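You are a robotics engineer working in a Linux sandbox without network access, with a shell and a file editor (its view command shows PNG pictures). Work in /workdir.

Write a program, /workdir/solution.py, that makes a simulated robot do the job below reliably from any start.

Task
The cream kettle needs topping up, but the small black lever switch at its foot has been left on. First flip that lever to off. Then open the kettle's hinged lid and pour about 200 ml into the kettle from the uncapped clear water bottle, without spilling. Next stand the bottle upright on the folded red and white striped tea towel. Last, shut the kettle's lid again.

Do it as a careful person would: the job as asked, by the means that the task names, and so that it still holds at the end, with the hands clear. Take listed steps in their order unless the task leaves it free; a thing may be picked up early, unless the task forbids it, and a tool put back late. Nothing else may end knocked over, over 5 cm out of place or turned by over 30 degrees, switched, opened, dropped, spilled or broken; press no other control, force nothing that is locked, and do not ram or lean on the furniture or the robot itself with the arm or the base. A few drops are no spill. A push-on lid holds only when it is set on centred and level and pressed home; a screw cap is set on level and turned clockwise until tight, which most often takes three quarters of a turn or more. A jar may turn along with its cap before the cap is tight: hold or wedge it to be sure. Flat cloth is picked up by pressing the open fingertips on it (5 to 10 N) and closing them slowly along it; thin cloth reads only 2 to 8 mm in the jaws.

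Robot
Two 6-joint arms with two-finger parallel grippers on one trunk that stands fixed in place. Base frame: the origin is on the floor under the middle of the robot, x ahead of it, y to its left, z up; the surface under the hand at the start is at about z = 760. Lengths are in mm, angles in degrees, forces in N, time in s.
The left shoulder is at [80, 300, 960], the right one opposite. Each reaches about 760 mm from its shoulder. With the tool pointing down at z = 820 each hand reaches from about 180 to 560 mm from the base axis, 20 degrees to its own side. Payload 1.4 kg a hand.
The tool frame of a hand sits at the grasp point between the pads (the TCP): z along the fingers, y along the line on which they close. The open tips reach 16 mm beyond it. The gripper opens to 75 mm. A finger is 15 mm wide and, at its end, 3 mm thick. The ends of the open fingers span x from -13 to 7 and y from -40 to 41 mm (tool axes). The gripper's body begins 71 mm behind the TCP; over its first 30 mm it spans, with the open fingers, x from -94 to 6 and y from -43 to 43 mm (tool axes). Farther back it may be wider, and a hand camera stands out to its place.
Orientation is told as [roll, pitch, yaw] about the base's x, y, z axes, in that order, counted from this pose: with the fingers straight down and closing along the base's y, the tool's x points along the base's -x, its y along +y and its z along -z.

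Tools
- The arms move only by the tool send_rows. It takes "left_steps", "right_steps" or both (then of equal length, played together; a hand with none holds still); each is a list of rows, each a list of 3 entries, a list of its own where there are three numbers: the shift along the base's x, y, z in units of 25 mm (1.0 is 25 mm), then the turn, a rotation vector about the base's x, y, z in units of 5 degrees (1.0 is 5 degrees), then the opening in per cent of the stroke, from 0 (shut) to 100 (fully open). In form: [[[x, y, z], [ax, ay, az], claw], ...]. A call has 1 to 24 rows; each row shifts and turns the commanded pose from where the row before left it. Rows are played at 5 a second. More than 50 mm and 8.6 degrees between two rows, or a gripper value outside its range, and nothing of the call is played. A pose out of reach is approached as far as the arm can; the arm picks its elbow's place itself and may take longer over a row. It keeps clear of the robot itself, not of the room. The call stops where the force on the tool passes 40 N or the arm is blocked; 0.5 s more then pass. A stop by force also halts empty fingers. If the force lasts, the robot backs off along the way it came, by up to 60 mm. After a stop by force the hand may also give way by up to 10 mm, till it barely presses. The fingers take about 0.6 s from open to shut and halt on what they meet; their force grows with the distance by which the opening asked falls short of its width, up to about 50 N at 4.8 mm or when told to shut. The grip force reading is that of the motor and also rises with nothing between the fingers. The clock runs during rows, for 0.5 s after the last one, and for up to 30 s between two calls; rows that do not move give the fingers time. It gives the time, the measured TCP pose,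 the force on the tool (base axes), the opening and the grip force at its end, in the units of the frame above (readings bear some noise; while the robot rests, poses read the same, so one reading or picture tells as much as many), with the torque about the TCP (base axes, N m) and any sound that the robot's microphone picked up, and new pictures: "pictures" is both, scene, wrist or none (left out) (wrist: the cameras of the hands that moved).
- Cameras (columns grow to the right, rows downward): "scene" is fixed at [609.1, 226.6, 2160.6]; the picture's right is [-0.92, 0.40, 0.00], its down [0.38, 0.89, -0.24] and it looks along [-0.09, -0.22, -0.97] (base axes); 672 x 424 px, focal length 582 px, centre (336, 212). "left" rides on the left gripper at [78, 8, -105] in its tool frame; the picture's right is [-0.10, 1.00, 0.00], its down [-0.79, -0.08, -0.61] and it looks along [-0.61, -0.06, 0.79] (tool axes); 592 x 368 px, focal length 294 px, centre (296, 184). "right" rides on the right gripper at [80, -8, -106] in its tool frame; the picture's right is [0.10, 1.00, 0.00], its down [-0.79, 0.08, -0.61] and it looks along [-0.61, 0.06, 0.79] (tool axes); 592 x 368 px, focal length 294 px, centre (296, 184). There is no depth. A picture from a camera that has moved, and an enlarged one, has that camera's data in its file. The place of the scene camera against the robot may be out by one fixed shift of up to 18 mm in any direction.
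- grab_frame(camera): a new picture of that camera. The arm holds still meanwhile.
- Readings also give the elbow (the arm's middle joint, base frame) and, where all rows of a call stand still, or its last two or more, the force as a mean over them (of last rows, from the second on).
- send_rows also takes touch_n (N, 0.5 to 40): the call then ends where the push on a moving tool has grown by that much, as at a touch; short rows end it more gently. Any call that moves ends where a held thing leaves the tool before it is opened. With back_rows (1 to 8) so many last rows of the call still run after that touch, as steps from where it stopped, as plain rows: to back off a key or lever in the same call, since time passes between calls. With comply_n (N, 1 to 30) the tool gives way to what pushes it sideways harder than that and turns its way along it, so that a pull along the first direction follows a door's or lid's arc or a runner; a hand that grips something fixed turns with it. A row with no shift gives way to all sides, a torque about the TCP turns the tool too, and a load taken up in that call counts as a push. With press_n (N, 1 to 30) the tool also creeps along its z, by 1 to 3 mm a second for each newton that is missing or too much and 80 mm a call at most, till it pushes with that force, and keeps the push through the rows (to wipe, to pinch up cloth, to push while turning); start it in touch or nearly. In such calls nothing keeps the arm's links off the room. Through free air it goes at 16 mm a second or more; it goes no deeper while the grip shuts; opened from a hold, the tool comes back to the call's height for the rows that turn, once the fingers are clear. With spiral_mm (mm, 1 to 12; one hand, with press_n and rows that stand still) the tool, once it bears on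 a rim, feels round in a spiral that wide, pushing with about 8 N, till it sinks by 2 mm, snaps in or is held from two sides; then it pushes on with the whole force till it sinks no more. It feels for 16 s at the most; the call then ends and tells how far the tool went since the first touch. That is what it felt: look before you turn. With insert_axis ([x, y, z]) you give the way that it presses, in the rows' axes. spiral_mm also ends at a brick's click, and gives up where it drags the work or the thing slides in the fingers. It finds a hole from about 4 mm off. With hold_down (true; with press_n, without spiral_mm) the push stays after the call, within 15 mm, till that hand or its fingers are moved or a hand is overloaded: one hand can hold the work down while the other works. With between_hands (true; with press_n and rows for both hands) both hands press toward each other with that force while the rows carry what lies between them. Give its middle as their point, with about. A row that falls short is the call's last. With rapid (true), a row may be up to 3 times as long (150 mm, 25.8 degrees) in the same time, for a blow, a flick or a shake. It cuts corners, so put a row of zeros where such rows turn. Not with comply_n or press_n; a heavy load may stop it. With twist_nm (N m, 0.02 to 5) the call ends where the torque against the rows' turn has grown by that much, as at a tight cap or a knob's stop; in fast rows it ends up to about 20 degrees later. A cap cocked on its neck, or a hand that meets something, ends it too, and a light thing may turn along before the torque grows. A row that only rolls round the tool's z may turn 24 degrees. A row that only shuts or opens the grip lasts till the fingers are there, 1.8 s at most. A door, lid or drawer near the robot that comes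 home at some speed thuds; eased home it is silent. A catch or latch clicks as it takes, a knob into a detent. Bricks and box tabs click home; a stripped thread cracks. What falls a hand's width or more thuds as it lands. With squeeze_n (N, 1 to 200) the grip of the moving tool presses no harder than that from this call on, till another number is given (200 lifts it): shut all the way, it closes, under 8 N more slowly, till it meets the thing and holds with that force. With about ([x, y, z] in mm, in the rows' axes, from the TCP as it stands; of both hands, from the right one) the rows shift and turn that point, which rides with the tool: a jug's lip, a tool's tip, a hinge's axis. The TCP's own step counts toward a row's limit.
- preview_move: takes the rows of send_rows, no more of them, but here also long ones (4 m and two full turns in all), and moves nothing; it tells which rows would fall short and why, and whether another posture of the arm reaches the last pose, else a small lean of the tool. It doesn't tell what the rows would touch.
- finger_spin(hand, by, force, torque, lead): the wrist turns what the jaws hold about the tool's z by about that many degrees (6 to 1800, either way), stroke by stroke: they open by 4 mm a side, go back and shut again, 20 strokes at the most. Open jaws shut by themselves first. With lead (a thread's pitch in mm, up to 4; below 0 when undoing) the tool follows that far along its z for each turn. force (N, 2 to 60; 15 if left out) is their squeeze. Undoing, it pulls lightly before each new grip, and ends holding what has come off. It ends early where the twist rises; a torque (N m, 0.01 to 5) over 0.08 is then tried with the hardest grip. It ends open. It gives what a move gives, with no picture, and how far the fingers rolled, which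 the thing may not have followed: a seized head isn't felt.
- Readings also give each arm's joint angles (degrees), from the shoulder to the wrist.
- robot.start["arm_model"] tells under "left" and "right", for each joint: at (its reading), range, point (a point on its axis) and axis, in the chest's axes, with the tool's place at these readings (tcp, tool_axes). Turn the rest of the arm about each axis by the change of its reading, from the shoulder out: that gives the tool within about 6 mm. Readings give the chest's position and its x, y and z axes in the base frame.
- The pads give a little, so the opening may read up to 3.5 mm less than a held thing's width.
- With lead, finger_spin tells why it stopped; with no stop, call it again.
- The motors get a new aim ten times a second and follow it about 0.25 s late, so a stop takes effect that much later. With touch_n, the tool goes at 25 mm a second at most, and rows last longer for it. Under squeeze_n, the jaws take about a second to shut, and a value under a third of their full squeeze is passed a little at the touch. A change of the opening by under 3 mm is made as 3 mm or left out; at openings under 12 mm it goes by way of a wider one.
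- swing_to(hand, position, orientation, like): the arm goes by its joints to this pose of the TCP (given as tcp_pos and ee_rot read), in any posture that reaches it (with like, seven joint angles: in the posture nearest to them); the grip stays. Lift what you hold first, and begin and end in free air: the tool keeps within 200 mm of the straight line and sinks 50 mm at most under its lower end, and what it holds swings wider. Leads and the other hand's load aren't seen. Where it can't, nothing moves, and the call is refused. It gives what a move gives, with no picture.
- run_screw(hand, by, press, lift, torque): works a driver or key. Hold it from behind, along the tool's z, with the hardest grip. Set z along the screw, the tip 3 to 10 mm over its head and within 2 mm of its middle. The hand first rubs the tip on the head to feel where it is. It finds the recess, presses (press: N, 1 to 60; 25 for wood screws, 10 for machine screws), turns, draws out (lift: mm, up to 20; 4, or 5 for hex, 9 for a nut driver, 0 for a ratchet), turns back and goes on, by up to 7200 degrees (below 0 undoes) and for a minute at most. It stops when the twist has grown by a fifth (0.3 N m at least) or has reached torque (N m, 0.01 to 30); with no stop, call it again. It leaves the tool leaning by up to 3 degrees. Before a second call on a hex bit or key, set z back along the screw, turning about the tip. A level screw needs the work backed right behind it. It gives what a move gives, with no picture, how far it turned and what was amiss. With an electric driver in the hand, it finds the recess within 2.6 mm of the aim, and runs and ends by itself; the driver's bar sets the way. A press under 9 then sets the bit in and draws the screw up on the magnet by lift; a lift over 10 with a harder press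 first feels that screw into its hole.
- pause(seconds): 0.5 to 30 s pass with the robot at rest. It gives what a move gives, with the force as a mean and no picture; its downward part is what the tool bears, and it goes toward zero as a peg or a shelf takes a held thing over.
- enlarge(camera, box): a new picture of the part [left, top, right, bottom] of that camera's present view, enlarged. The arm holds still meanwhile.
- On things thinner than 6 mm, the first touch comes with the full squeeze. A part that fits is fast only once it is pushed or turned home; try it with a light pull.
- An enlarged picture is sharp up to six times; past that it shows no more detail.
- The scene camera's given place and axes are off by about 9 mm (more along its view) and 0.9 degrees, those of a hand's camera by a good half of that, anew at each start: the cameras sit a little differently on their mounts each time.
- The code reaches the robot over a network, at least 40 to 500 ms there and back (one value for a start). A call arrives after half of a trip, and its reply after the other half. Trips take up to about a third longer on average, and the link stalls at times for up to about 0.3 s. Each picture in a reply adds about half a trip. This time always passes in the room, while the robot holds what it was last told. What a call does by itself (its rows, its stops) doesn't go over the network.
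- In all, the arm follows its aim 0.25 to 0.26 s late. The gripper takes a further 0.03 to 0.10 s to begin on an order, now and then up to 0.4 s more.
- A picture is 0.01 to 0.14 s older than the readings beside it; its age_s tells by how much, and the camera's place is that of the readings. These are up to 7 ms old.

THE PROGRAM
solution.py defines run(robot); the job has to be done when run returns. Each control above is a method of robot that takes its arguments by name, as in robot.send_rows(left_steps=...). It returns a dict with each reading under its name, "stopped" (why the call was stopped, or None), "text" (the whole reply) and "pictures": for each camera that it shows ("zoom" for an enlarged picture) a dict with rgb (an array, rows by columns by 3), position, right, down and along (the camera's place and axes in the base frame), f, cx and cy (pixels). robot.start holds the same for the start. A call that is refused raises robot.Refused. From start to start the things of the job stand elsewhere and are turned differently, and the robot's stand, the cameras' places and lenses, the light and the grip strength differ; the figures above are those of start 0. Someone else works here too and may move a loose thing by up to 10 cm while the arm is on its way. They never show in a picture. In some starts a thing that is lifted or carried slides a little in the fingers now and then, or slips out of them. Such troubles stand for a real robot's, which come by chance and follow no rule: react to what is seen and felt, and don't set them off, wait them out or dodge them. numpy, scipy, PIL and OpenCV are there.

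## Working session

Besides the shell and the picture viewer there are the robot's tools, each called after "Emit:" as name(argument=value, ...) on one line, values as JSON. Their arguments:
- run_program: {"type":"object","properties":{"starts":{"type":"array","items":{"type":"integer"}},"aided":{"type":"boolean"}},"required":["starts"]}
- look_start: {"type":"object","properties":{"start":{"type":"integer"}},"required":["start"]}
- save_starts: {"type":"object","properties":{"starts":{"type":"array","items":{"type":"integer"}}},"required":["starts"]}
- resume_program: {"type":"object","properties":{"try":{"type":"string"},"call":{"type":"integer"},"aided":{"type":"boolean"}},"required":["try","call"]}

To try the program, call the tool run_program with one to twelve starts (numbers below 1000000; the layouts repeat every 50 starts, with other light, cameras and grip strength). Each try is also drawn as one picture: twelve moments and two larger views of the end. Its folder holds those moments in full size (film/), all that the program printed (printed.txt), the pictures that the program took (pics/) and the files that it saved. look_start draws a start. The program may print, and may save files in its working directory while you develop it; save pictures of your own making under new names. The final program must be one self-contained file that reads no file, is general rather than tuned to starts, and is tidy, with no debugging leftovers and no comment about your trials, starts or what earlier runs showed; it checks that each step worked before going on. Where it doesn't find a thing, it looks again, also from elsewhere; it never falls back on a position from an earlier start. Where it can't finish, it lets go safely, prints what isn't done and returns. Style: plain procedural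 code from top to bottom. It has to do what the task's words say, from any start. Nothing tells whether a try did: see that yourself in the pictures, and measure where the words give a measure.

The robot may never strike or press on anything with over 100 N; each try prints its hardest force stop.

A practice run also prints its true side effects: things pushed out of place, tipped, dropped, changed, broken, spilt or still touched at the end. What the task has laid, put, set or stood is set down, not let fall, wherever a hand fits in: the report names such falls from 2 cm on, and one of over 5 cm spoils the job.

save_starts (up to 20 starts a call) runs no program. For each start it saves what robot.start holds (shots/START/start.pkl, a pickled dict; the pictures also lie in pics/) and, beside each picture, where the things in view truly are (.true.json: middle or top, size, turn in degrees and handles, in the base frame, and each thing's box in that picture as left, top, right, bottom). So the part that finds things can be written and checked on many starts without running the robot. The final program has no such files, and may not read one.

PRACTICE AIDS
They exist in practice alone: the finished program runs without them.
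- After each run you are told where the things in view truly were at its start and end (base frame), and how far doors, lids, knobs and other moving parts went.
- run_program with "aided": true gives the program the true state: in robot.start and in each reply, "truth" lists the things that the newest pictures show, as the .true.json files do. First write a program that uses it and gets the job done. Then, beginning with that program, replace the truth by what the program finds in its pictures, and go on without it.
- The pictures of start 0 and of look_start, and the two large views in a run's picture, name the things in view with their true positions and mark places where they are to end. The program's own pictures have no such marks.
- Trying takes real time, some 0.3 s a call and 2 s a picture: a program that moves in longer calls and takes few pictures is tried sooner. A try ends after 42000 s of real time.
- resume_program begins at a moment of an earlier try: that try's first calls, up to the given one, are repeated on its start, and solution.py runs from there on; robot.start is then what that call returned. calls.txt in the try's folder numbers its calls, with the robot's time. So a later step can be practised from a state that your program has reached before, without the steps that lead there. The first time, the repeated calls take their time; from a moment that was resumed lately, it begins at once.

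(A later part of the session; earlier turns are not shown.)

Emit:
run_program(starts=[1016,2019,3020,4021,5022,6026])

```text
start 1016: the program ran to its end; ended at 893 s after 333 calls; force stops 0; side effects: none; picture: runs/053_start1016/film.png
truly, at the start (base frame, mm): kettle switch middle [554.0, -65.0, 789.0], turned to 14.0 degrees (shut 0.0, open 14.0); kettle lid middle [651.0, -13.0, 975.0], turned to -0.0 degrees (shut 0.0, open 82.0); water bottle middle [395.0, 207.0, 866.0], turned -71.0 degrees; kettle middle [650.0, -41.0, 874.0], turned -90.0 degrees; folded tea towel middle [379.0, -32.0, 768.0], turned 24.0 degrees; lid middle [350.0, -400.0, 913.0], turned -90.0 degrees; dial middle [480.0, -350.0, 808.0], turned to 0.0 degrees (shut 0.0, open 355.0); lid middle [400.0, -250.0, 766.0], turned -90.0 degrees; coffee jar middle [350.0, -400.0, 841.0], turned -90.0 degrees; kitchen timer middle [480.0, -350.0, 777.0], turned -90.0 degrees; teaspoon middle [540.0, -120.0, 767.0], turned -78.0 degrees; sponge middle [590.0, -410.0, 776.0]; creased handkerchief middle [718.0, 347.0, 777.0], its own corners [[576.0, 485.0, 778.0], [578.0, 226.0, 780.0], [843.0, 220.0, 777.0], [841.0, 479.0, 781.0]], 100% lying open; spray bottle trigger middle [714.0, -374.0, 985.0], turned to -0.0 degrees (shut 0.0, open 20.0); table ironing board middle [715.0, 350.0, 768.0], turned -90.0 degrees; spray bottle middle [720.0, -410.0, 895.0], turned -80.0 degrees
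truly, at the end (base frame, mm): kettle switch middle [550.0, -57.0, 798.0], turned to 0.0 degrees (shut 0.0, open 14.0); kettle lid middle [649.0, -9.0, 975.0], turned to -0.0 degrees (shut 0.0, open 82.0); water bottle middle [368.0, -46.0, 883.0], turned -58.0 degrees; kettle middle [647.0, -37.0, 874.0], turned -93.0 degrees; folded tea towel middle [379.0, -32.0, 768.0], turned 24.0 degrees; lid middle [350.0, -400.0, 913.0], turned -90.0 degrees; coffee jar middle [350.0, -400.0, 841.0], turned -90.0 degrees; lid middle [400.0, -250.0, 766.0], turned -90.0 degrees; dial middle [480.0, -350.0, 808.0], turned to 0.0 degrees (shut 0.0, open 355.0); kitchen timer middle [480.0, -350.0, 777.0], turned -90.0 degrees; teaspoon middle [540.0, -120.0, 767.0], turned -78.0 degrees; sponge middle [590.0, -410.0, 776.0]; spray bottle trigger middle [714.0, -374.0, 985.0], turned to -0.0 degrees (shut 0.0, open 20.0)
truly, parts that move: kettle switch turns from 0 (shut) to 14 (open) degrees: 14 at the start, -0 to 14 on the way, 0 at the end; kettle lid turns from 0 (shut) to 82 (open) degrees: -0 at the start, -0 to 82 on the way, -0 at the end; dial turns from 0 (shut) to 355 (open) degrees: 0 at the start, 0 to 0 on the way, 0 at the end; spray bottle trigger turns from 0 (shut) to 20 (open) degrees: -0 at the start, -0 to -0 on the way, -0 at the end; desk fan speed dial turns from 0 (shut) to 120 (open) degrees: 0 at the start, 0 to 0 on the way, 0 at the end; desk fan vanes turns from 0 (shut) to 180 (open) degrees: 0 at the start, 0 to 0 on the way, 0 at the end
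Done; about 207 ml were poured.

start 2019: the program ran to its end; ended at 795 s after 310 calls; force stops 0; side effects: none; picture: runs/053_start2019/film.png
truly, at the start (base frame, mm): kettle switch middle [504.0, -115.0, 789.0], turned to 14.0 degrees (shut 0.0, open 14.0); kettle lid middle [601.0, -63.0, 975.0], turned to -0.0 degrees (shut 0.0, open 82.0); water bottle middle [400.0, 181.0, 866.0], turned 104.0 degrees; kettle middle [600.0, -91.0, 874.0], turned -90.0 degrees; folded tea towel middle [298.0, -163.0, 768.0], turned -176.0 degrees; lid middle [350.0, -300.0, 766.0], turned -90.0 degrees; dial middle [430.0, -400.0, 808.0], turned to 0.0 degrees (shut 0.0, open 355.0); kitchen timer middle [430.0, -400.0, 777.0], turned -90.0 degrees; coffee jar middle [300.0, -450.0, 841.0], turned -90.0 degrees; teaspoon middle [490.0, -170.0, 767.0], turned -78.0 degrees; sponge middle [540.0, -460.0, 776.0]; creased handkerchief middle [668.0, 297.0, 777.0], its own corners [[526.0, 435.0, 778.0], [528.0, 176.0, 780.0], [793.0, 170.0, 777.0], [791.0, 429.0, 781.0]], 100% lying open; table ironing board middle [665.0, 300.0, 768.0], turned -90.0 degrees; spray bottle trigger middle [664.0, -424.0, 985.0], turned to -0.0 degrees (shut 0.0, open 20.0); spray bottle middle [670.0, -460.0, 895.0], turned -80.0 degrees; kettle base middle [600.0, -60.0, 771.0], turned -90.0 degrees
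truly, at the end (base frame, mm): kettle switch middle [502.0, -107.0, 798.0], turned to 0.0 degrees (shut 0.0, open 14.0); kettle lid middle [601.0, -59.0, 975.0], turned to -0.0 degrees (shut 0.0, open 82.0); water bottle middle [297.0, -168.0, 883.0], turned 121.0 degrees; kettle middle [599.0, -87.0, 874.0], turned -92.0 degrees; folded tea towel middle [298.0, -163.0, 768.0], turned -176.0 degrees; lid middle [300.0, -450.0, 913.0], turned -90.0 degrees; coffee jar middle [300.0, -450.0, 841.0], turned -90.0 degrees; lid middle [350.0, -300.0, 766.0], turned -90.0 degrees; dial middle [430.0, -400.0, 808.0], turned to 0.0 degrees (shut 0.0, open 355.0); kitchen timer middle [430.0, -400.0, 777.0], turned -90.0 degrees; teaspoon middle [490.0, -170.0, 767.0], turned -78.0 degrees; spray bottle trigger middle [664.0, -424.0, 985.0], turned to -0.0 degrees (shut 0.0, open 20.0); sponge middle [540.0, -460.0, 776.0]
truly, parts that move: kettle switch turns from 0 (shut) to 14 (open) degrees: 14 at the start, -0 to 14 on the way, 0 at the end; kettle lid turns from 0 (shut) to 82 (open) degrees: -0 at the start, -0 to 82 on the way, -0 at the end; dial turns from 0 (shut) to 355 (open) degrees: 0 at the start, 0 to 0 on the way, 0 at the end; spray bottle trigger turns from 0 (shut) to 20 (open) degrees: -0 at the start, -0 to -0 on the way, -0 at the end; desk fan speed dial turns from 0 (shut) to 120 (open) degrees: 0 at the start, 0 to 0 on the way, 0 at the end; desk fan vanes turns from 0 (shut) to 180 (open) degrees: 0 at the start, 0 to 0 on the way, 0 at the end
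Done; about 195 ml were poured.

start 3020: the program ran to its end; ended at 766 s after 328 calls; force stops 0; side effects: none; picture: runs/053_start3020/film.png
truly, at the start (base frame, mm): kettle switch middle [604.0, -165.0, 789.0], turned to 14.0 degrees (shut 0.0, open 14.0); kettle lid middle [701.0, -113.0, 975.0], turned to -0.0 degrees (shut 0.0, open 82.0); water bottle middle [541.0, 182.0, 866.0], turned -89.0 degrees; kettle middle [700.0, -141.0, 874.0], turned -90.0 degrees; folded tea towel middle [381.0, -154.0, 768.0], turned -152.0 degrees; lid middle [450.0, -350.0, 766.0], turned -90.0 degrees; lid middle [400.0, -500.0, 913.0], turned -90.0 degrees; coffee jar middle [400.0, -500.0, 841.0], turned -90.0 degrees; dial middle [530.0, -450.0, 808.0], turned to 0.0 degrees (shut 0.0, open 355.0); kitchen timer middle [530.0, -450.0, 777.0], turned -90.0 degrees; teaspoon middle [590.0, -220.0, 767.0], turned -78.0 degrees; sponge middle [640.0, -510.0, 776.0]; mobile phone middle [625.0, 575.0, 765.0], turned 76.0 degrees; kettle base middle [700.0, -110.0, 771.0], turned -90.0 degrees; table ironing board middle [765.0, 250.0, 768.0], turned -90.0 degrees; creased handkerchief middle [768.0, 247.0, 777.0], its own corners [[626.0, 385.0, 778.0], [628.0, 126.0, 780.0], [893.0, 120.0, 777.0], [891.0, 379.0, 781.0]], 100% lying open
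truly, at the end (base frame, mm): kettle switch middle [605.0, -162.0, 798.0], turned to 0.0 degrees (shut 0.0, open 14.0); kettle lid middle [703.0, -112.0, 975.0], turned to -0.0 degrees (shut 0.0, open 82.0); water bottle middle [390.0, -155.0, 883.0], turned -70.0 degrees; kettle middle [702.0, -140.0, 874.0], turned -91.0 degrees; folded tea towel middle [381.0, -154.0, 768.0], turned -152.0 degrees; lid middle [400.0, -500.0, 913.0], turned -90.0 degrees; coffee jar middle [400.0, -500.0, 841.0], turned -90.0 degrees; lid middle [450.0, -350.0, 766.0], turned -90.0 degrees; dial middle [530.0, -450.0, 808.0], turned to 0.0 degrees (shut 0.0, open 355.0); kitchen timer middle [530.0, -450.0, 777.0], turned -90.0 degrees; teaspoon middle [590.0, -220.0, 767.0], turned -78.0 degrees
truly, parts that move: kettle switch turns from 0 (shut) to 14 (open) degrees: 14 at the start, -0 to 14 on the way, 0 at the end; kettle lid turns from 0 (shut) to 82 (open) degrees: -0 at the start, -0 to 82 on the way, -0 at the end; dial turns from 0 (shut) to 355 (open) degrees: 0 at the start, 0 to 0 on the way, 0 at the end; spray bottle trigger turns from 0 (shut) to 20 (open) degrees: -0 at the start, -0 to -0 on the way, -0 at the end; desk fan vanes turns from 0 (shut) to 180 (open) degrees: 0 at the start, 0 to 0 on the way, 0 at the end; desk fan speed dial turns from 0 (shut) to 120 (open) degrees: 0 at the start, 0 to 0 on the way, 0 at the end
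Done; about 213 ml were poured.

start 4021: the program ran to its end; ended at 696 s after 295 calls; force stops 0; side effects: none; picture: runs/053_start4021/film.png
truly, at the start (base frame, mm): kettle switch middle [604.0, -115.0, 789.0], turned to 14.0 degrees (shut 0.0, open 14.0); kettle lid middle [701.0, -63.0, 975.0], turned to -0.0 degrees (shut 0.0, open 82.0); water bottle middle [526.0, 251.0, 866.0], turned 79.0 degrees; kettle middle [700.0, -91.0, 874.0], turned -90.0 degrees; folded tea towel middle [413.0, -44.0, 768.0], turned -24.0 degrees; lid middle [450.0, -300.0, 766.0], turned -90.0 degrees; lid middle [400.0, -450.0, 913.0], turned -90.0 degrees; coffee jar middle [400.0, -450.0, 841.0], turned -90.0 degrees; dial middle [530.0, -400.0, 808.0], turned to 0.0 degrees (shut 0.0, open 355.0); kitchen timer middle [530.0, -400.0, 777.0], turned -90.0 degrees; teaspoon middle [590.0, -170.0, 767.0], turned -78.0 degrees; sponge middle [640.0, -460.0, 776.0]; creased handkerchief middle [768.0, 297.0, 777.0], its own corners [[626.0, 435.0, 778.0], [628.0, 176.0, 780.0], [893.0, 170.0, 777.0], [891.0, 429.0, 781.0]], 100% lying open; table ironing board middle [765.0, 300.0, 768.0], turned -90.0 degrees; spray bottle trigger middle [764.0, -424.0, 985.0], turned to -0.0 degrees (shut 0.0, open 20.0); kettle base middle [700.0, -60.0, 771.0], turned -90.0 degrees
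truly, at the end (base frame, mm): kettle switch middle [606.0, -114.0, 798.0], turned to 0.0 degrees (shut 0.0, open 14.0); kettle lid middle [703.0, -62.0, 975.0], turned to -0.0 degrees (shut 0.0, open 82.0); water bottle middle [409.0, -49.0, 883.0], turned 87.0 degrees; kettle middle [703.0, -90.0, 874.0], turned -90.0 degrees; folded tea towel middle [413.0, -44.0, 768.0], turned -24.0 degrees; lid middle [400.0, -450.0, 913.0], turned -90.0 degrees; coffee jar middle [400.0, -450.0, 841.0], turned -90.0 degrees; lid middle [450.0, -300.0, 766.0], turned -90.0 degrees; dial middle [530.0, -400.0, 808.0], turned to 0.0 degrees (shut 0.0, open 355.0); kitchen timer middle [530.0, -400.0, 777.0], turned -90.0 degrees; teaspoon middle [590.0, -170.0, 767.0], turned -78.0 degrees
truly, parts that move: kettle switch turns from 0 (shut) to 14 (open) degrees: 14 at the start, -0 to 14 on the way, 0 at the end; kettle lid turns from 0 (shut) to 82 (open) degrees: -0 at the start, -0 to 82 on the way, -0 at the end; dial turns from 0 (shut) to 355 (open) degrees: 0 at the start, 0 to 0 on the way, 0 at the end; spray bottle trigger turns from 0 (shut) to 20 (open) degrees: -0 at the start, -0 to -0 on the way, -0 at the end; desk fan speed dial turns from 0 (shut) to 120 (open) degrees: 0 at the start, 0 to 0 on the way, 0 at the end; desk fan vanes turns from 0 (shut) to 180 (open) degrees: 0 at the start, 0 to 0 on the way, 0 at the end
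Done; about 199 ml were poured.

start 5022: the program ran to its end; ended at 829 s after 312 calls; force stops 0; side effects: none; picture: runs/053_start5022/film.png
truly, at the start (base frame, mm): kettle switch middle [554.0, -115.0, 789.0], turned to 14.0 degrees (shut 0.0, open 14.0); kettle lid middle [651.0, -63.0, 975.0], turned to -0.0 degrees (shut 0.0, open 82.0); water bottle middle [360.0, 181.0, 866.0], turned -127.0 degrees; kettle middle [650.0, -91.0, 874.0], turned -90.0 degrees; folded tea towel middle [393.0, -7.0, 768.0], turned 171.0 degrees; lid middle [400.0, -300.0, 766.0], turned -90.0 degrees; dial middle [480.0, -400.0, 808.0], turned to 0.0 degrees (shut 0.0, open 355.0); lid middle [350.0, -450.0, 913.0], turned -90.0 degrees; coffee jar middle [350.0, -450.0, 841.0], turned -90.0 degrees; kitchen timer middle [480.0, -400.0, 777.0], turned -90.0 degrees; teaspoon middle [540.0, -170.0, 767.0], turned -78.0 degrees; sponge middle [590.0, -460.0, 776.0]; creased handkerchief middle [718.0, 297.0, 777.0], its own corners [[576.0, 435.0, 778.0], [578.0, 176.0, 780.0], [843.0, 170.0, 777.0], [841.0, 429.0, 781.0]], 100% lying open; table ironing board middle [715.0, 300.0, 768.0], turned -90.0 degrees; spray bottle trigger middle [714.0, -424.0, 985.0], turned to -0.0 degrees (shut 0.0, open 20.0); spray bottle middle [720.0, -460.0, 895.0], turned -80.0 degrees
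truly, at the end (base frame, mm): kettle switch middle [553.0, -112.0, 798.0], turned to 0.0 degrees (shut 0.0, open 14.0); kettle lid middle [651.0, -62.0, 975.0], turned to -0.0 degrees (shut 0.0, open 82.0); water bottle middle [378.0, -10.0, 883.0], turned -124.0 degrees; kettle middle [650.0, -90.0, 874.0], turned -91.0 degrees; folded tea towel middle [393.0, -7.0, 768.0], turned 171.0 degrees; lid middle [350.0, -450.0, 913.0], turned -90.0 degrees; coffee jar middle [350.0, -450.0, 841.0], turned -90.0 degrees; lid middle [400.0, -300.0, 766.0], turned -90.0 degrees; dial middle [480.0, -400.0, 808.0], turned to 0.0 degrees (shut 0.0, open 355.0); kitchen timer middle [480.0, -400.0, 777.0], turned -90.0 degrees; teaspoon middle [540.0, -170.0, 767.0], turned -78.0 degrees
truly, parts that move: kettle switch turns from 0 (shut) to 14 (open) degrees: 14 at the start, -0 to 14 on the way, 0 at the end; kettle lid turns from 0 (shut) to 82 (open) degrees: -0 at the start, -0 to 82 on the way, -0 at the end; dial turns from 0 (shut) to 355 (open) degrees: 0 at the start, 0 to 0 on the way, 0 at the end; spray bottle trigger turns from 0 (shut) to 20 (open) degrees: -0 at the start, -0 to -0 on the way, -0 at the end; desk fan speed dial turns from 0 (shut) to 120 (open) degrees: 0 at the start, 0 to 0 on the way, 0 at the end; desk fan vanes turns from 0 (shut) to 180 (open) degrees: 0 at the start, 0 to 0 on the way, 0 at the end
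Done; about 208 ml were poured.

start 6026: the program ran to its end; ended at 727 s after 317 calls; force stops 0; side effects: none; picture: runs/053_start6026/film.png
truly, at the start (base frame, mm): kettle switch middle [554.0, -165.0, 789.0], turned to 14.0 degrees (shut 0.0, open 14.0); kettle lid middle [651.0, -113.0, 975.0], turned to -0.0 degrees (shut 0.0, open 82.0); water bottle middle [354.0, 46.0, 866.0], turned -6.0 degrees; kettle middle [650.0, -141.0, 874.0], turned -90.0 degrees; folded tea towel middle [371.0, -162.0, 768.0], turned 66.0 degrees; lid middle [400.0, -350.0, 766.0], turned -90.0 degrees; dial middle [480.0, -450.0, 808.0], turned to 0.0 degrees (shut 0.0, open 355.0); teaspoon middle [540.0, -220.0, 767.0], turned -78.0 degrees; kitchen timer middle [480.0, -450.0, 777.0], turned -90.0 degrees; lid middle [350.0, -500.0, 913.0], turned -90.0 degrees; coffee jar middle [350.0, -500.0, 841.0], turned -90.0 degrees; sponge middle [590.0, -510.0, 776.0]; kettle base middle [650.0, -110.0, 771.0], turned -90.0 degrees; table ironing board middle [715.0, 250.0, 768.0], turned -90.0 degrees; creased handkerchief middle [718.0, 247.0, 777.0], its own corners [[576.0, 385.0, 778.0], [578.0, 126.0, 780.0], [843.0, 120.0, 777.0], [841.0, 379.0, 781.0]], 100% lying open; mobile phone middle [575.0, 575.0, 765.0], turned 76.0 degrees
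truly, at the end (base frame, mm): kettle switch middle [555.0, -167.0, 798.0], turned to 0.0 degrees (shut 0.0, open 14.0); kettle lid middle [651.0, -113.0, 975.0], turned to -0.0 degrees (shut 0.0, open 82.0); water bottle middle [374.0, -174.0, 883.0], turned 8.0 degrees; kettle middle [651.0, -141.0, 874.0], turned -89.0 degrees; folded tea towel middle [371.0, -162.0, 768.0], turned 66.0 degrees; lid middle [350.0, -500.0, 913.0], turned -90.0 degrees; coffee jar middle [350.0, -500.0, 841.0], turned -90.0 degrees; lid middle [400.0, -350.0, 766.0], turned -90.0 degrees; dial middle [480.0, -450.0, 808.0], turned to 0.0 degrees (shut 0.0, open 355.0); kitchen timer middle [480.0, -450.0, 777.0], turned -90.0 degrees; teaspoon middle [540.0, -220.0, 767.0], turned -78.0 degrees
truly, parts that move: kettle switch turns from 0 (shut) to 14 (open) degrees: 14 at the start, -0 to 14 on the way, 0 at the end; kettle lid turns from 0 (shut) to 82 (open) degrees: -0 at the start, -0 to 82 on the way, -0 at the end; dial turns from 0 (shut) to 355 (open) degrees: 0 at the start, 0 to 0 on the way, 0 at the end; desk fan vanes turns from 0 (shut) to 180 (open) degrees: 0 at the start, 0 to 0 on the way, 0 at the end; spray bottle trigger turns from 0 (shut) to 20 (open) degrees: -0 at the start, -0 to -0 on the way, -0 at the end; desk fan speed dial turns from 0 (shut) to 120 (open) degrees: 0 at the start, 0 to 0 on the way, 0 at the end
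Done; about 194 ml were poured.
```

Emit:
run_program(starts=[7028,8035,9037,10040,11041,12042])

```text
start 7028: the program ran to its end; ended at 750 s after 291 calls; force stops 0; side effects: none; picture: runs/054_start7028/film.png
truly, at the start (base frame, mm): kettle switch middle [554.0, -165.0, 789.0], turned to 14.0 degrees (shut 0.0, open 14.0); kettle lid middle [651.0, -113.0, 975.0], turned to -0.0 degrees (shut 0.0, open 82.0); water bottle middle [421.0, 159.0, 866.0], turned -156.0 degrees; kettle middle [650.0, -141.0, 874.0], turned -90.0 degrees; folded tea towel middle [360.0, -92.0, 768.0], turned 28.0 degrees; lid middle [400.0, -350.0, 766.0], turned -90.0 degrees; dial middle [480.0, -450.0, 808.0], turned to 0.0 degrees (shut 0.0, open 355.0); teaspoon middle [540.0, -220.0, 767.0], turned -78.0 degrees; kitchen timer middle [480.0, -450.0, 777.0], turned -90.0 degrees; lid middle [350.0, -500.0, 913.0], turned -90.0 degrees; coffee jar middle [350.0, -500.0, 841.0], turned -90.0 degrees; sponge middle [590.0, -510.0, 776.0]; kettle base middle [650.0, -110.0, 771.0], turned -90.0 degrees; table ironing board middle [715.0, 250.0, 768.0], turned -90.0 degrees; creased handkerchief middle [718.0, 247.0, 777.0], its own corners [[576.0, 385.0, 778.0], [578.0, 126.0, 780.0], [843.0, 120.0, 777.0], [841.0, 379.0, 781.0]], 100% lying open; mobile phone middle [575.0, 575.0, 765.0], turned 76.0 degrees
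truly, at the end (base frame, mm): kettle switch middle [554.0, -163.0, 798.0], turned to 0.0 degrees (shut 0.0, open 14.0); kettle lid middle [653.0, -114.0, 975.0], turned to -0.0 degrees (shut 0.0, open 82.0); water bottle middle [362.0, -98.0, 883.0], turned -138.0 degrees; kettle middle [651.0, -142.0, 874.0], turned -92.0 degrees; folded tea towel middle [360.0, -92.0, 768.0], turned 28.0 degrees; lid middle [350.0, -500.0, 913.0], turned -90.0 degrees; coffee jar middle [350.0, -500.0, 841.0], turned -90.0 degrees; lid middle [400.0, -350.0, 766.0], turned -90.0 degrees; dial middle [480.0, -450.0, 808.0], turned to 0.0 degrees (shut 0.0, open 355.0); kitchen timer middle [480.0, -450.0, 777.0], turned -90.0 degrees; teaspoon middle [540.0, -220.0, 767.0], turned -78.0 degrees
truly, parts that move: kettle switch turns from 0 (shut) to 14 (open) degrees: 14 at the start, -0 to 14 on the way, 0 at the end; kettle lid turns from 0 (shut) to 82 (open) degrees: -0 at the start, -0 to 82 on the way, -0 at the end; dial turns from 0 (shut) to 355 (open) degrees: 0 at the start, 0 to 0 on the way, 0 at the end; spray bottle trigger turns from 0 (shut) to 20 (open) degrees: -0 at the start, -0 to -0 on the way, -0 at the end; desk fan speed dial turns from 0 (shut) to 120 (open) degrees: 0 at the start, 0 to 0 on the way, 0 at the end; desk fan vanes turns from 0 (shut) to 180 (open) degrees: 0 at the start, 0 to 0 on the way, 0 at the end
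Done; about 188 ml were poured.

start 8035: the program ran to its end; ended at 677 s after 289 calls; force stops 0; side effects: none; picture: runs/054_start8035/film.png
truly, at the start (base frame, mm): kettle switch middle [604.0, -165.0, 789.0], turned to 14.0 degrees (shut 0.0, open 14.0); kettle lid middle [701.0, -113.0, 975.0], turned to -0.0 degrees (shut 0.0, open 82.0); water bottle middle [525.0, 198.0, 866.0], turned -103.0 degrees; kettle middle [700.0, -141.0, 874.0], turned -90.0 degrees; folded tea towel middle [368.0, -31.0, 768.0], turned 7.0 degrees; lid middle [450.0, -350.0, 766.0], turned -90.0 degrees; lid middle [400.0, -500.0, 913.0], turned -90.0 degrees; coffee jar middle [400.0, -500.0, 841.0], turned -90.0 degrees; dial middle [530.0, -450.0, 808.0], turned to 0.0 degrees (shut 0.0, open 355.0); kitchen timer middle [530.0, -450.0, 777.0], turned -90.0 degrees; teaspoon middle [590.0, -220.0, 767.0], turned -78.0 degrees; sponge middle [640.0, -510.0, 776.0]; kettle base middle [700.0, -110.0, 771.0], turned -90.0 degrees; mobile phone middle [625.0, 575.0, 765.0], turned 76.0 degrees; table ironing board middle [765.0, 250.0, 768.0], turned -90.0 degrees; creased handkerchief middle [768.0, 247.0, 777.0], its own corners [[626.0, 385.0, 778.0], [628.0, 126.0, 780.0], [893.0, 120.0, 777.0], [891.0, 379.0, 781.0]], 100% lying open
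truly, at the end (base frame, mm): kettle switch middle [602.0, -158.0, 798.0], turned to 0.0 degrees (shut 0.0, open 14.0); kettle lid middle [701.0, -111.0, 975.0], turned to -0.0 degrees (shut 0.0, open 82.0); water bottle middle [354.0, -39.0, 883.0], turned -76.0 degrees; kettle middle [699.0, -139.0, 874.0], turned -93.0 degrees; folded tea towel middle [368.0, -31.0, 768.0], turned 7.0 degrees; lid middle [400.0, -500.0, 913.0], turned -90.0 degrees; coffee jar middle [400.0, -500.0, 841.0], turned -90.0 degrees; lid middle [450.0, -350.0, 766.0], turned -90.0 degrees; dial middle [530.0, -450.0, 808.0], turned to 0.0 degrees (shut 0.0, open 355.0); kitchen timer middle [530.0, -450.0, 777.0], turned -90.0 degrees; teaspoon middle [590.0, -220.0, 767.0], turned -78.0 degrees
truly, parts that move: kettle switch turns from 0 (shut) to 14 (open) degrees: 14 at the start, -0 to 14 on the way, 0 at the end; kettle lid turns from 0 (shut) to 82 (open) degrees: -0 at the start, -0 to 82 on the way, -0 at the end; dial turns from 0 (shut) to 355 (open) degrees: 0 at the start, 0 to 0 on the way, 0 at the end; spray bottle trigger turns from 0 (shut) to 20 (open) degrees: -0 at the start, -0 to -0 on the way, -0 at the end; desk fan speed dial turns from 0 (shut) to 120 (open) degrees: 0 at the start, 0 to 0 on the way, 0 at the end; desk fan vanes turns from 0 (shut) to 180 (open) degrees: 0 at the start, 0 to 0 on the way, 0 at the end
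Done; about 201 ml were poured.

start 9037: the program ran to its end; ended at 753 s after 297 calls; force stops 0; side effects: none; picture: runs/054_start9037/film.png
truly, at the start (base frame, mm): kettle switch middle [504.0, -115.0, 789.0], turned to 14.0 degrees (shut 0.0, open 14.0); kettle lid middle [601.0, -63.0, 975.0], turned to -0.0 degrees (shut 0.0, open 82.0); water bottle middle [297.0, 89.0, 866.0], turned -133.0 degrees; kettle middle [600.0, -91.0, 874.0], turned -90.0 degrees; folded tea towel middle [330.0, -128.0, 768.0], turned 1.0 degrees; lid middle [350.0, -300.0, 766.0], turned -90.0 degrees; dial middle [430.0, -400.0, 808.0], turned to 0.0 degrees (shut 0.0, open 355.0); kitchen timer middle [430.0, -400.0, 777.0], turned -90.0 degrees; lid middle [300.0, -450.0, 913.0], turned -90.0 degrees; coffee jar middle [300.0, -450.0, 841.0], turned -90.0 degrees; teaspoon middle [490.0, -170.0, 767.0], turned -78.0 degrees; sponge middle [540.0, -460.0, 776.0]; creased handkerchief middle [668.0, 297.0, 777.0], its own corners [[526.0, 435.0, 778.0], [528.0, 176.0, 780.0], [793.0, 170.0, 777.0], [791.0, 429.0, 781.0]], 100% lying open; table ironing board middle [665.0, 300.0, 768.0], turned -90.0 degrees; spray bottle trigger middle [664.0, -424.0, 985.0], turned to -0.0 degrees (shut 0.0, open 20.0); spray bottle middle [670.0, -460.0, 895.0], turned -80.0 degrees
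truly, at the end (base frame, mm): kettle switch middle [502.0, -112.0, 798.0], turned to 0.0 degrees (shut 0.0, open 14.0); kettle lid middle [599.0, -60.0, 975.0], turned to -0.0 degrees (shut 0.0, open 82.0); water bottle middle [333.0, -136.0, 883.0], turned -124.0 degrees; kettle middle [598.0, -88.0, 874.0], turned -90.0 degrees; folded tea towel middle [330.0, -128.0, 768.0], turned 1.0 degrees; lid middle [300.0, -450.0, 913.0], turned -90.0 degrees; coffee jar middle [300.0, -450.0, 841.0], turned -90.0 degrees; lid middle [350.0, -300.0, 766.0], turned -90.0 degrees; dial middle [430.0, -400.0, 808.0], turned to 0.0 degrees (shut 0.0, open 355.0); kitchen timer middle [430.0, -400.0, 777.0], turned -90.0 degrees; teaspoon middle [490.0, -170.0, 767.0], turned -78.0 degrees; spray bottle trigger middle [664.0, -424.0, 985.0], turned to -0.0 degrees (shut 0.0, open 20.0); sponge middle [540.0, -460.0, 776.0]
truly, parts that move: kettle switch turns from 0 (shut) to 14 (open) degrees: 14 at the start, -0 to 14 on the way, 0 at the end; kettle lid turns from 0 (shut) to 82 (open) degrees: -0 at the start, -0 to 82 on the way, -0 at the end; dial turns from 0 (shut) to 355 (open) degrees: 0 at the start, 0 to 0 on the way, 0 at the end; spray bottle trigger turns from 0 (shut) to 20 (open) degrees: -0 at the start, -0 to -0 on the way, -0 at the end; desk fan speed dial turns from 0 (shut) to 120 (open) degrees: 0 at the start, 0 to 0 on the way, 0 at the end; desk fan vanes turns from 0 (shut) to 180 (open) degrees: 0 at the start, 0 to 0 on the way, 0 at the end
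Done; about 184 ml were poured.

start 10040: the program ran to its end; ended at 729 s after 312 calls; force stops 0; side effects: none; picture: runs/054_start10040/film.png
truly, at the start (base frame, mm): kettle switch middle [554.0, -115.0, 789.0], turned to 14.0 degrees (shut 0.0, open 14.0); kettle lid middle [651.0, -63.0, 975.0], turned to -0.0 degrees (shut 0.0, open 82.0); water bottle middle [352.0, 175.0, 866.0], turned -122.0 degrees; kettle middle [650.0, -91.0, 874.0], turned -90.0 degrees; folded tea towel middle [327.0, -82.0, 768.0], turned -73.0 degrees; lid middle [400.0, -300.0, 766.0], turned -90.0 degrees; dial middle [480.0, -400.0, 808.0], turned to 0.0 degrees (shut 0.0, open 355.0); lid middle [350.0, -450.0, 913.0], turned -90.0 degrees; coffee jar middle [350.0, -450.0, 841.0], turned -90.0 degrees; kitchen timer middle [480.0, -400.0, 777.0], turned -90.0 degrees; teaspoon middle [540.0, -170.0, 767.0], turned -78.0 degrees; sponge middle [590.0, -460.0, 776.0]; creased handkerchief middle [718.0, 297.0, 777.0], its own corners [[576.0, 435.0, 778.0], [578.0, 176.0, 780.0], [843.0, 170.0, 777.0], [841.0, 429.0, 781.0]], 100% lying open; table ironing board middle [715.0, 300.0, 768.0], turned -90.0 degrees; spray bottle trigger middle [714.0, -424.0, 985.0], turned to -0.0 degrees (shut 0.0, open 20.0); spray bottle middle [720.0, -460.0, 895.0], turned -80.0 degrees
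truly, at the end (base frame, mm): kettle switch middle [554.0, -109.0, 798.0], turned to 0.0 degrees (shut 0.0, open 14.0); kettle lid middle [654.0, -61.0, 975.0], turned to -0.0 degrees (shut 0.0, open 82.0); water bottle middle [323.0, -82.0, 883.0], turned -103.0 degrees; kettle middle [652.0, -89.0, 874.0], turned -92.0 degrees; folded tea towel middle [327.0, -82.0, 768.0], turned -73.0 degrees; lid middle [350.0, -450.0, 913.0], turned -90.0 degrees; coffee jar middle [350.0, -450.0, 841.0], turned -90.0 degrees; lid middle [400.0, -300.0, 766.0], turned -90.0 degrees; dial middle [480.0, -400.0, 808.0], turned to 0.0 degrees (shut 0.0, open 355.0); kitchen timer middle [480.0, -400.0, 777.0], turned -90.0 degrees; teaspoon middle [540.0, -170.0, 767.0], turned -78.0 degrees
truly, parts that move: kettle switch turns from 0 (shut) to 14 (open) degrees: 14 at the start, -0 to 14 on the way, 0 at the end; kettle lid turns from 0 (shut) to 82 (open) degrees: -0 at the start, -0 to 82 on the way, -0 at the end; dial turns from 0 (shut) to 355 (open) degrees: 0 at the start, 0 to 0 on the way, 0 at the end; spray bottle trigger turns from 0 (shut) to 20 (open) degrees: -0 at the start, -0 to -0 on the way, -0 at the end; desk fan speed dial turns from 0 (shut) to 120 (open) degrees: 0 at the start, 0 to 0 on the way, 0 at the end; desk fan vanes turns from 0 (shut) to 180 (open) degrees: 0 at the start, 0 to 0 on the way, 0 at the end
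Done; about 214 ml were poured.

start 11041: the program ran to its end; ended at 731 s after 311 calls; force stops 0; side effects: none; picture: runs/054_start11041/film.png
truly, at the start (base frame, mm): kettle switch middle [504.0, -165.0, 789.0], turned to 14.0 degrees (shut 0.0, open 14.0); kettle lid middle [601.0, -113.0, 975.0], turned to -0.0 degrees (shut 0.0, open 82.0); water bottle middle [305.0, 48.0, 866.0], turned 33.0 degrees; kettle middle [600.0, -141.0, 874.0], turned -90.0 degrees; folded tea towel middle [289.0, -130.0, 768.0], turned 85.0 degrees; lid middle [350.0, -350.0, 766.0], turned -90.0 degrees; teaspoon middle [490.0, -220.0, 767.0], turned -78.0 degrees; dial middle [430.0, -450.0, 808.0], turned to 0.0 degrees (shut 0.0, open 355.0); kitchen timer middle [430.0, -450.0, 777.0], turned -90.0 degrees; lid middle [300.0, -500.0, 913.0], turned -90.0 degrees; coffee jar middle [300.0, -500.0, 841.0], turned -90.0 degrees; sponge middle [540.0, -510.0, 776.0]; creased handkerchief middle [668.0, 247.0, 777.0], its own corners [[526.0, 385.0, 778.0], [528.0, 126.0, 780.0], [793.0, 120.0, 777.0], [791.0, 379.0, 781.0]], 100% lying open; table ironing board middle [665.0, 250.0, 768.0], turned -90.0 degrees; kettle base middle [600.0, -110.0, 771.0], turned -90.0 degrees; mobile phone middle [525.0, 575.0, 765.0], turned 76.0 degrees
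truly, at the end (base frame, mm): kettle switch middle [501.0, -160.0, 798.0], turned to 0.0 degrees (shut 0.0, open 14.0); kettle lid middle [600.0, -111.0, 975.0], turned to -0.0 degrees (shut 0.0, open 82.0); water bottle middle [284.0, -134.0, 883.0], turned 38.0 degrees; kettle middle [598.0, -139.0, 874.0], turned -92.0 degrees; folded tea towel middle [289.0, -130.0, 768.0], turned 85.0 degrees; lid middle [300.0, -500.0, 913.0], turned -90.0 degrees; coffee jar middle [300.0, -500.0, 841.0], turned -90.0 degrees; lid middle [350.0, -350.0, 766.0], turned -90.0 degrees; dial middle [430.0, -450.0, 808.0], turned to 0.0 degrees (shut 0.0, open 355.0); kitchen timer middle [430.0, -450.0, 777.0], turned -90.0 degrees; teaspoon middle [490.0, -220.0, 767.0], turned -78.0 degrees; spray bottle trigger middle [664.0, -474.0, 985.0], turned to -0.0 degrees (shut 0.0, open 20.0); sponge middle [540.0, -510.0, 776.0]
truly, parts that move: kettle switch turns from 0 (shut) to 14 (open) degrees: 14 at the start, -0 to 14 on the way, 0 at the end; kettle lid turns from 0 (shut) to 82 (open) degrees: -0 at the start, -0 to 82 on the way, -0 at the end; dial turns from 0 (shut) to 355 (open) degrees: 0 at the start, 0 to 0 on the way, 0 at the end; spray bottle trigger turns from 0 (shut) to 20 (open) degrees: -0 at the start, -0 to -0 on the way, -0 at the end; desk fan speed dial turns from 0 (shut) to 120 (open) degrees: 0 at the start, 0 to 0 on the way, 0 at the end; desk fan vanes turns from 0 (shut) to 180 (open) degrees: 0 at the start, 0 to 0 on the way, 0 at the end
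Done; about 199 ml were poured.

start 12042: the program ran to its end; ended at 715 s after 316 calls; force stops 0; side effects: none; picture: runs/054_start12042/film.png
truly, at the start (base frame, mm): kettle switch middle [554.0, -115.0, 789.0], turned to 14.0 degrees (shut 0.0, open 14.0); kettle lid middle [651.0, -63.0, 975.0], turned to -0.0 degrees (shut 0.0, open 82.0); water bottle middle [493.0, 240.0, 866.0], turned 98.0 degrees; kettle middle [650.0, -91.0, 874.0], turned -90.0 degrees; folded tea towel middle [397.0, 54.0, 768.0], turned 93.0 degrees; lid middle [400.0, -300.0, 766.0], turned -90.0 degrees; dial middle [480.0, -400.0, 808.0], turned to 0.0 degrees (shut 0.0, open 355.0); coffee jar middle [350.0, -450.0, 841.0], turned -90.0 degrees; kitchen timer middle [480.0, -400.0, 777.0], turned -90.0 degrees; teaspoon middle [540.0, -170.0, 767.0], turned -78.0 degrees; sponge middle [590.0, -460.0, 776.0]; spray bottle trigger middle [714.0, -424.0, 985.0], turned to -0.0 degrees (shut 0.0, open 20.0); spray bottle middle [720.0, -460.0, 895.0], turned -80.0 degrees; kettle base middle [650.0, -60.0, 771.0], turned -90.0 degrees; table ironing board middle [715.0, 300.0, 768.0], turned -90.0 degrees; creased handkerchief middle [718.0, 297.0, 777.0], its own corners [[576.0, 435.0, 778.0], [578.0, 176.0, 780.0], [843.0, 170.0, 777.0], [841.0, 429.0, 781.0]], 100% lying open
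truly, at the end (base frame, mm): kettle switch middle [555.0, -112.0, 798.0], turned to 0.0 degrees (shut 0.0, open 14.0); kettle lid middle [654.0, -63.0, 975.0], turned to -0.0 degrees (shut 0.0, open 82.0); water bottle middle [393.0, 58.0, 883.0], turned 96.0 degrees; kettle middle [652.0, -91.0, 874.0], turned -92.0 degrees; folded tea towel middle [397.0, 54.0, 768.0], turned 93.0 degrees; lid middle [350.0, -450.0, 913.0], turned -90.0 degrees; coffee jar middle [350.0, -450.0, 841.0], turned -90.0 degrees; lid middle [400.0, -300.0, 766.0], turned -90.0 degrees; dial middle [480.0, -400.0, 808.0], turned to 0.0 degrees (shut 0.0, open 355.0); kitchen timer middle [480.0, -400.0, 777.0], turned -90.0 degrees; teaspoon middle [540.0, -170.0, 767.0], turned -78.0 degrees
truly, parts that move: kettle switch turns from 0 (shut) to 14 (open) degrees: 14 at the start, -0 to 14 on the way, 0 at the end; kettle lid turns from 0 (shut) to 82 (open) degrees: -0 at the start, -0 to 82 on the way, -0 at the end; dial turns from 0 (shut) to 355 (open) degrees: 0 at the start, 0 to 0 on the way, 0 at the end; spray bottle trigger turns from 0 (shut) to 20 (open) degrees: -0 at the start, -0 to -0 on the way, -0 at the end; desk fan vanes turns from 0 (shut) to 180 (open) degrees: 0 at the start, 0 to 0 on the way, 0 at the end; desk fan speed dial turns from 0 (shut) to 120 (open) degrees: 0 at the start, 0 to 0 on the way, 0 at the end
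Done; about 189 ml were poured.
```

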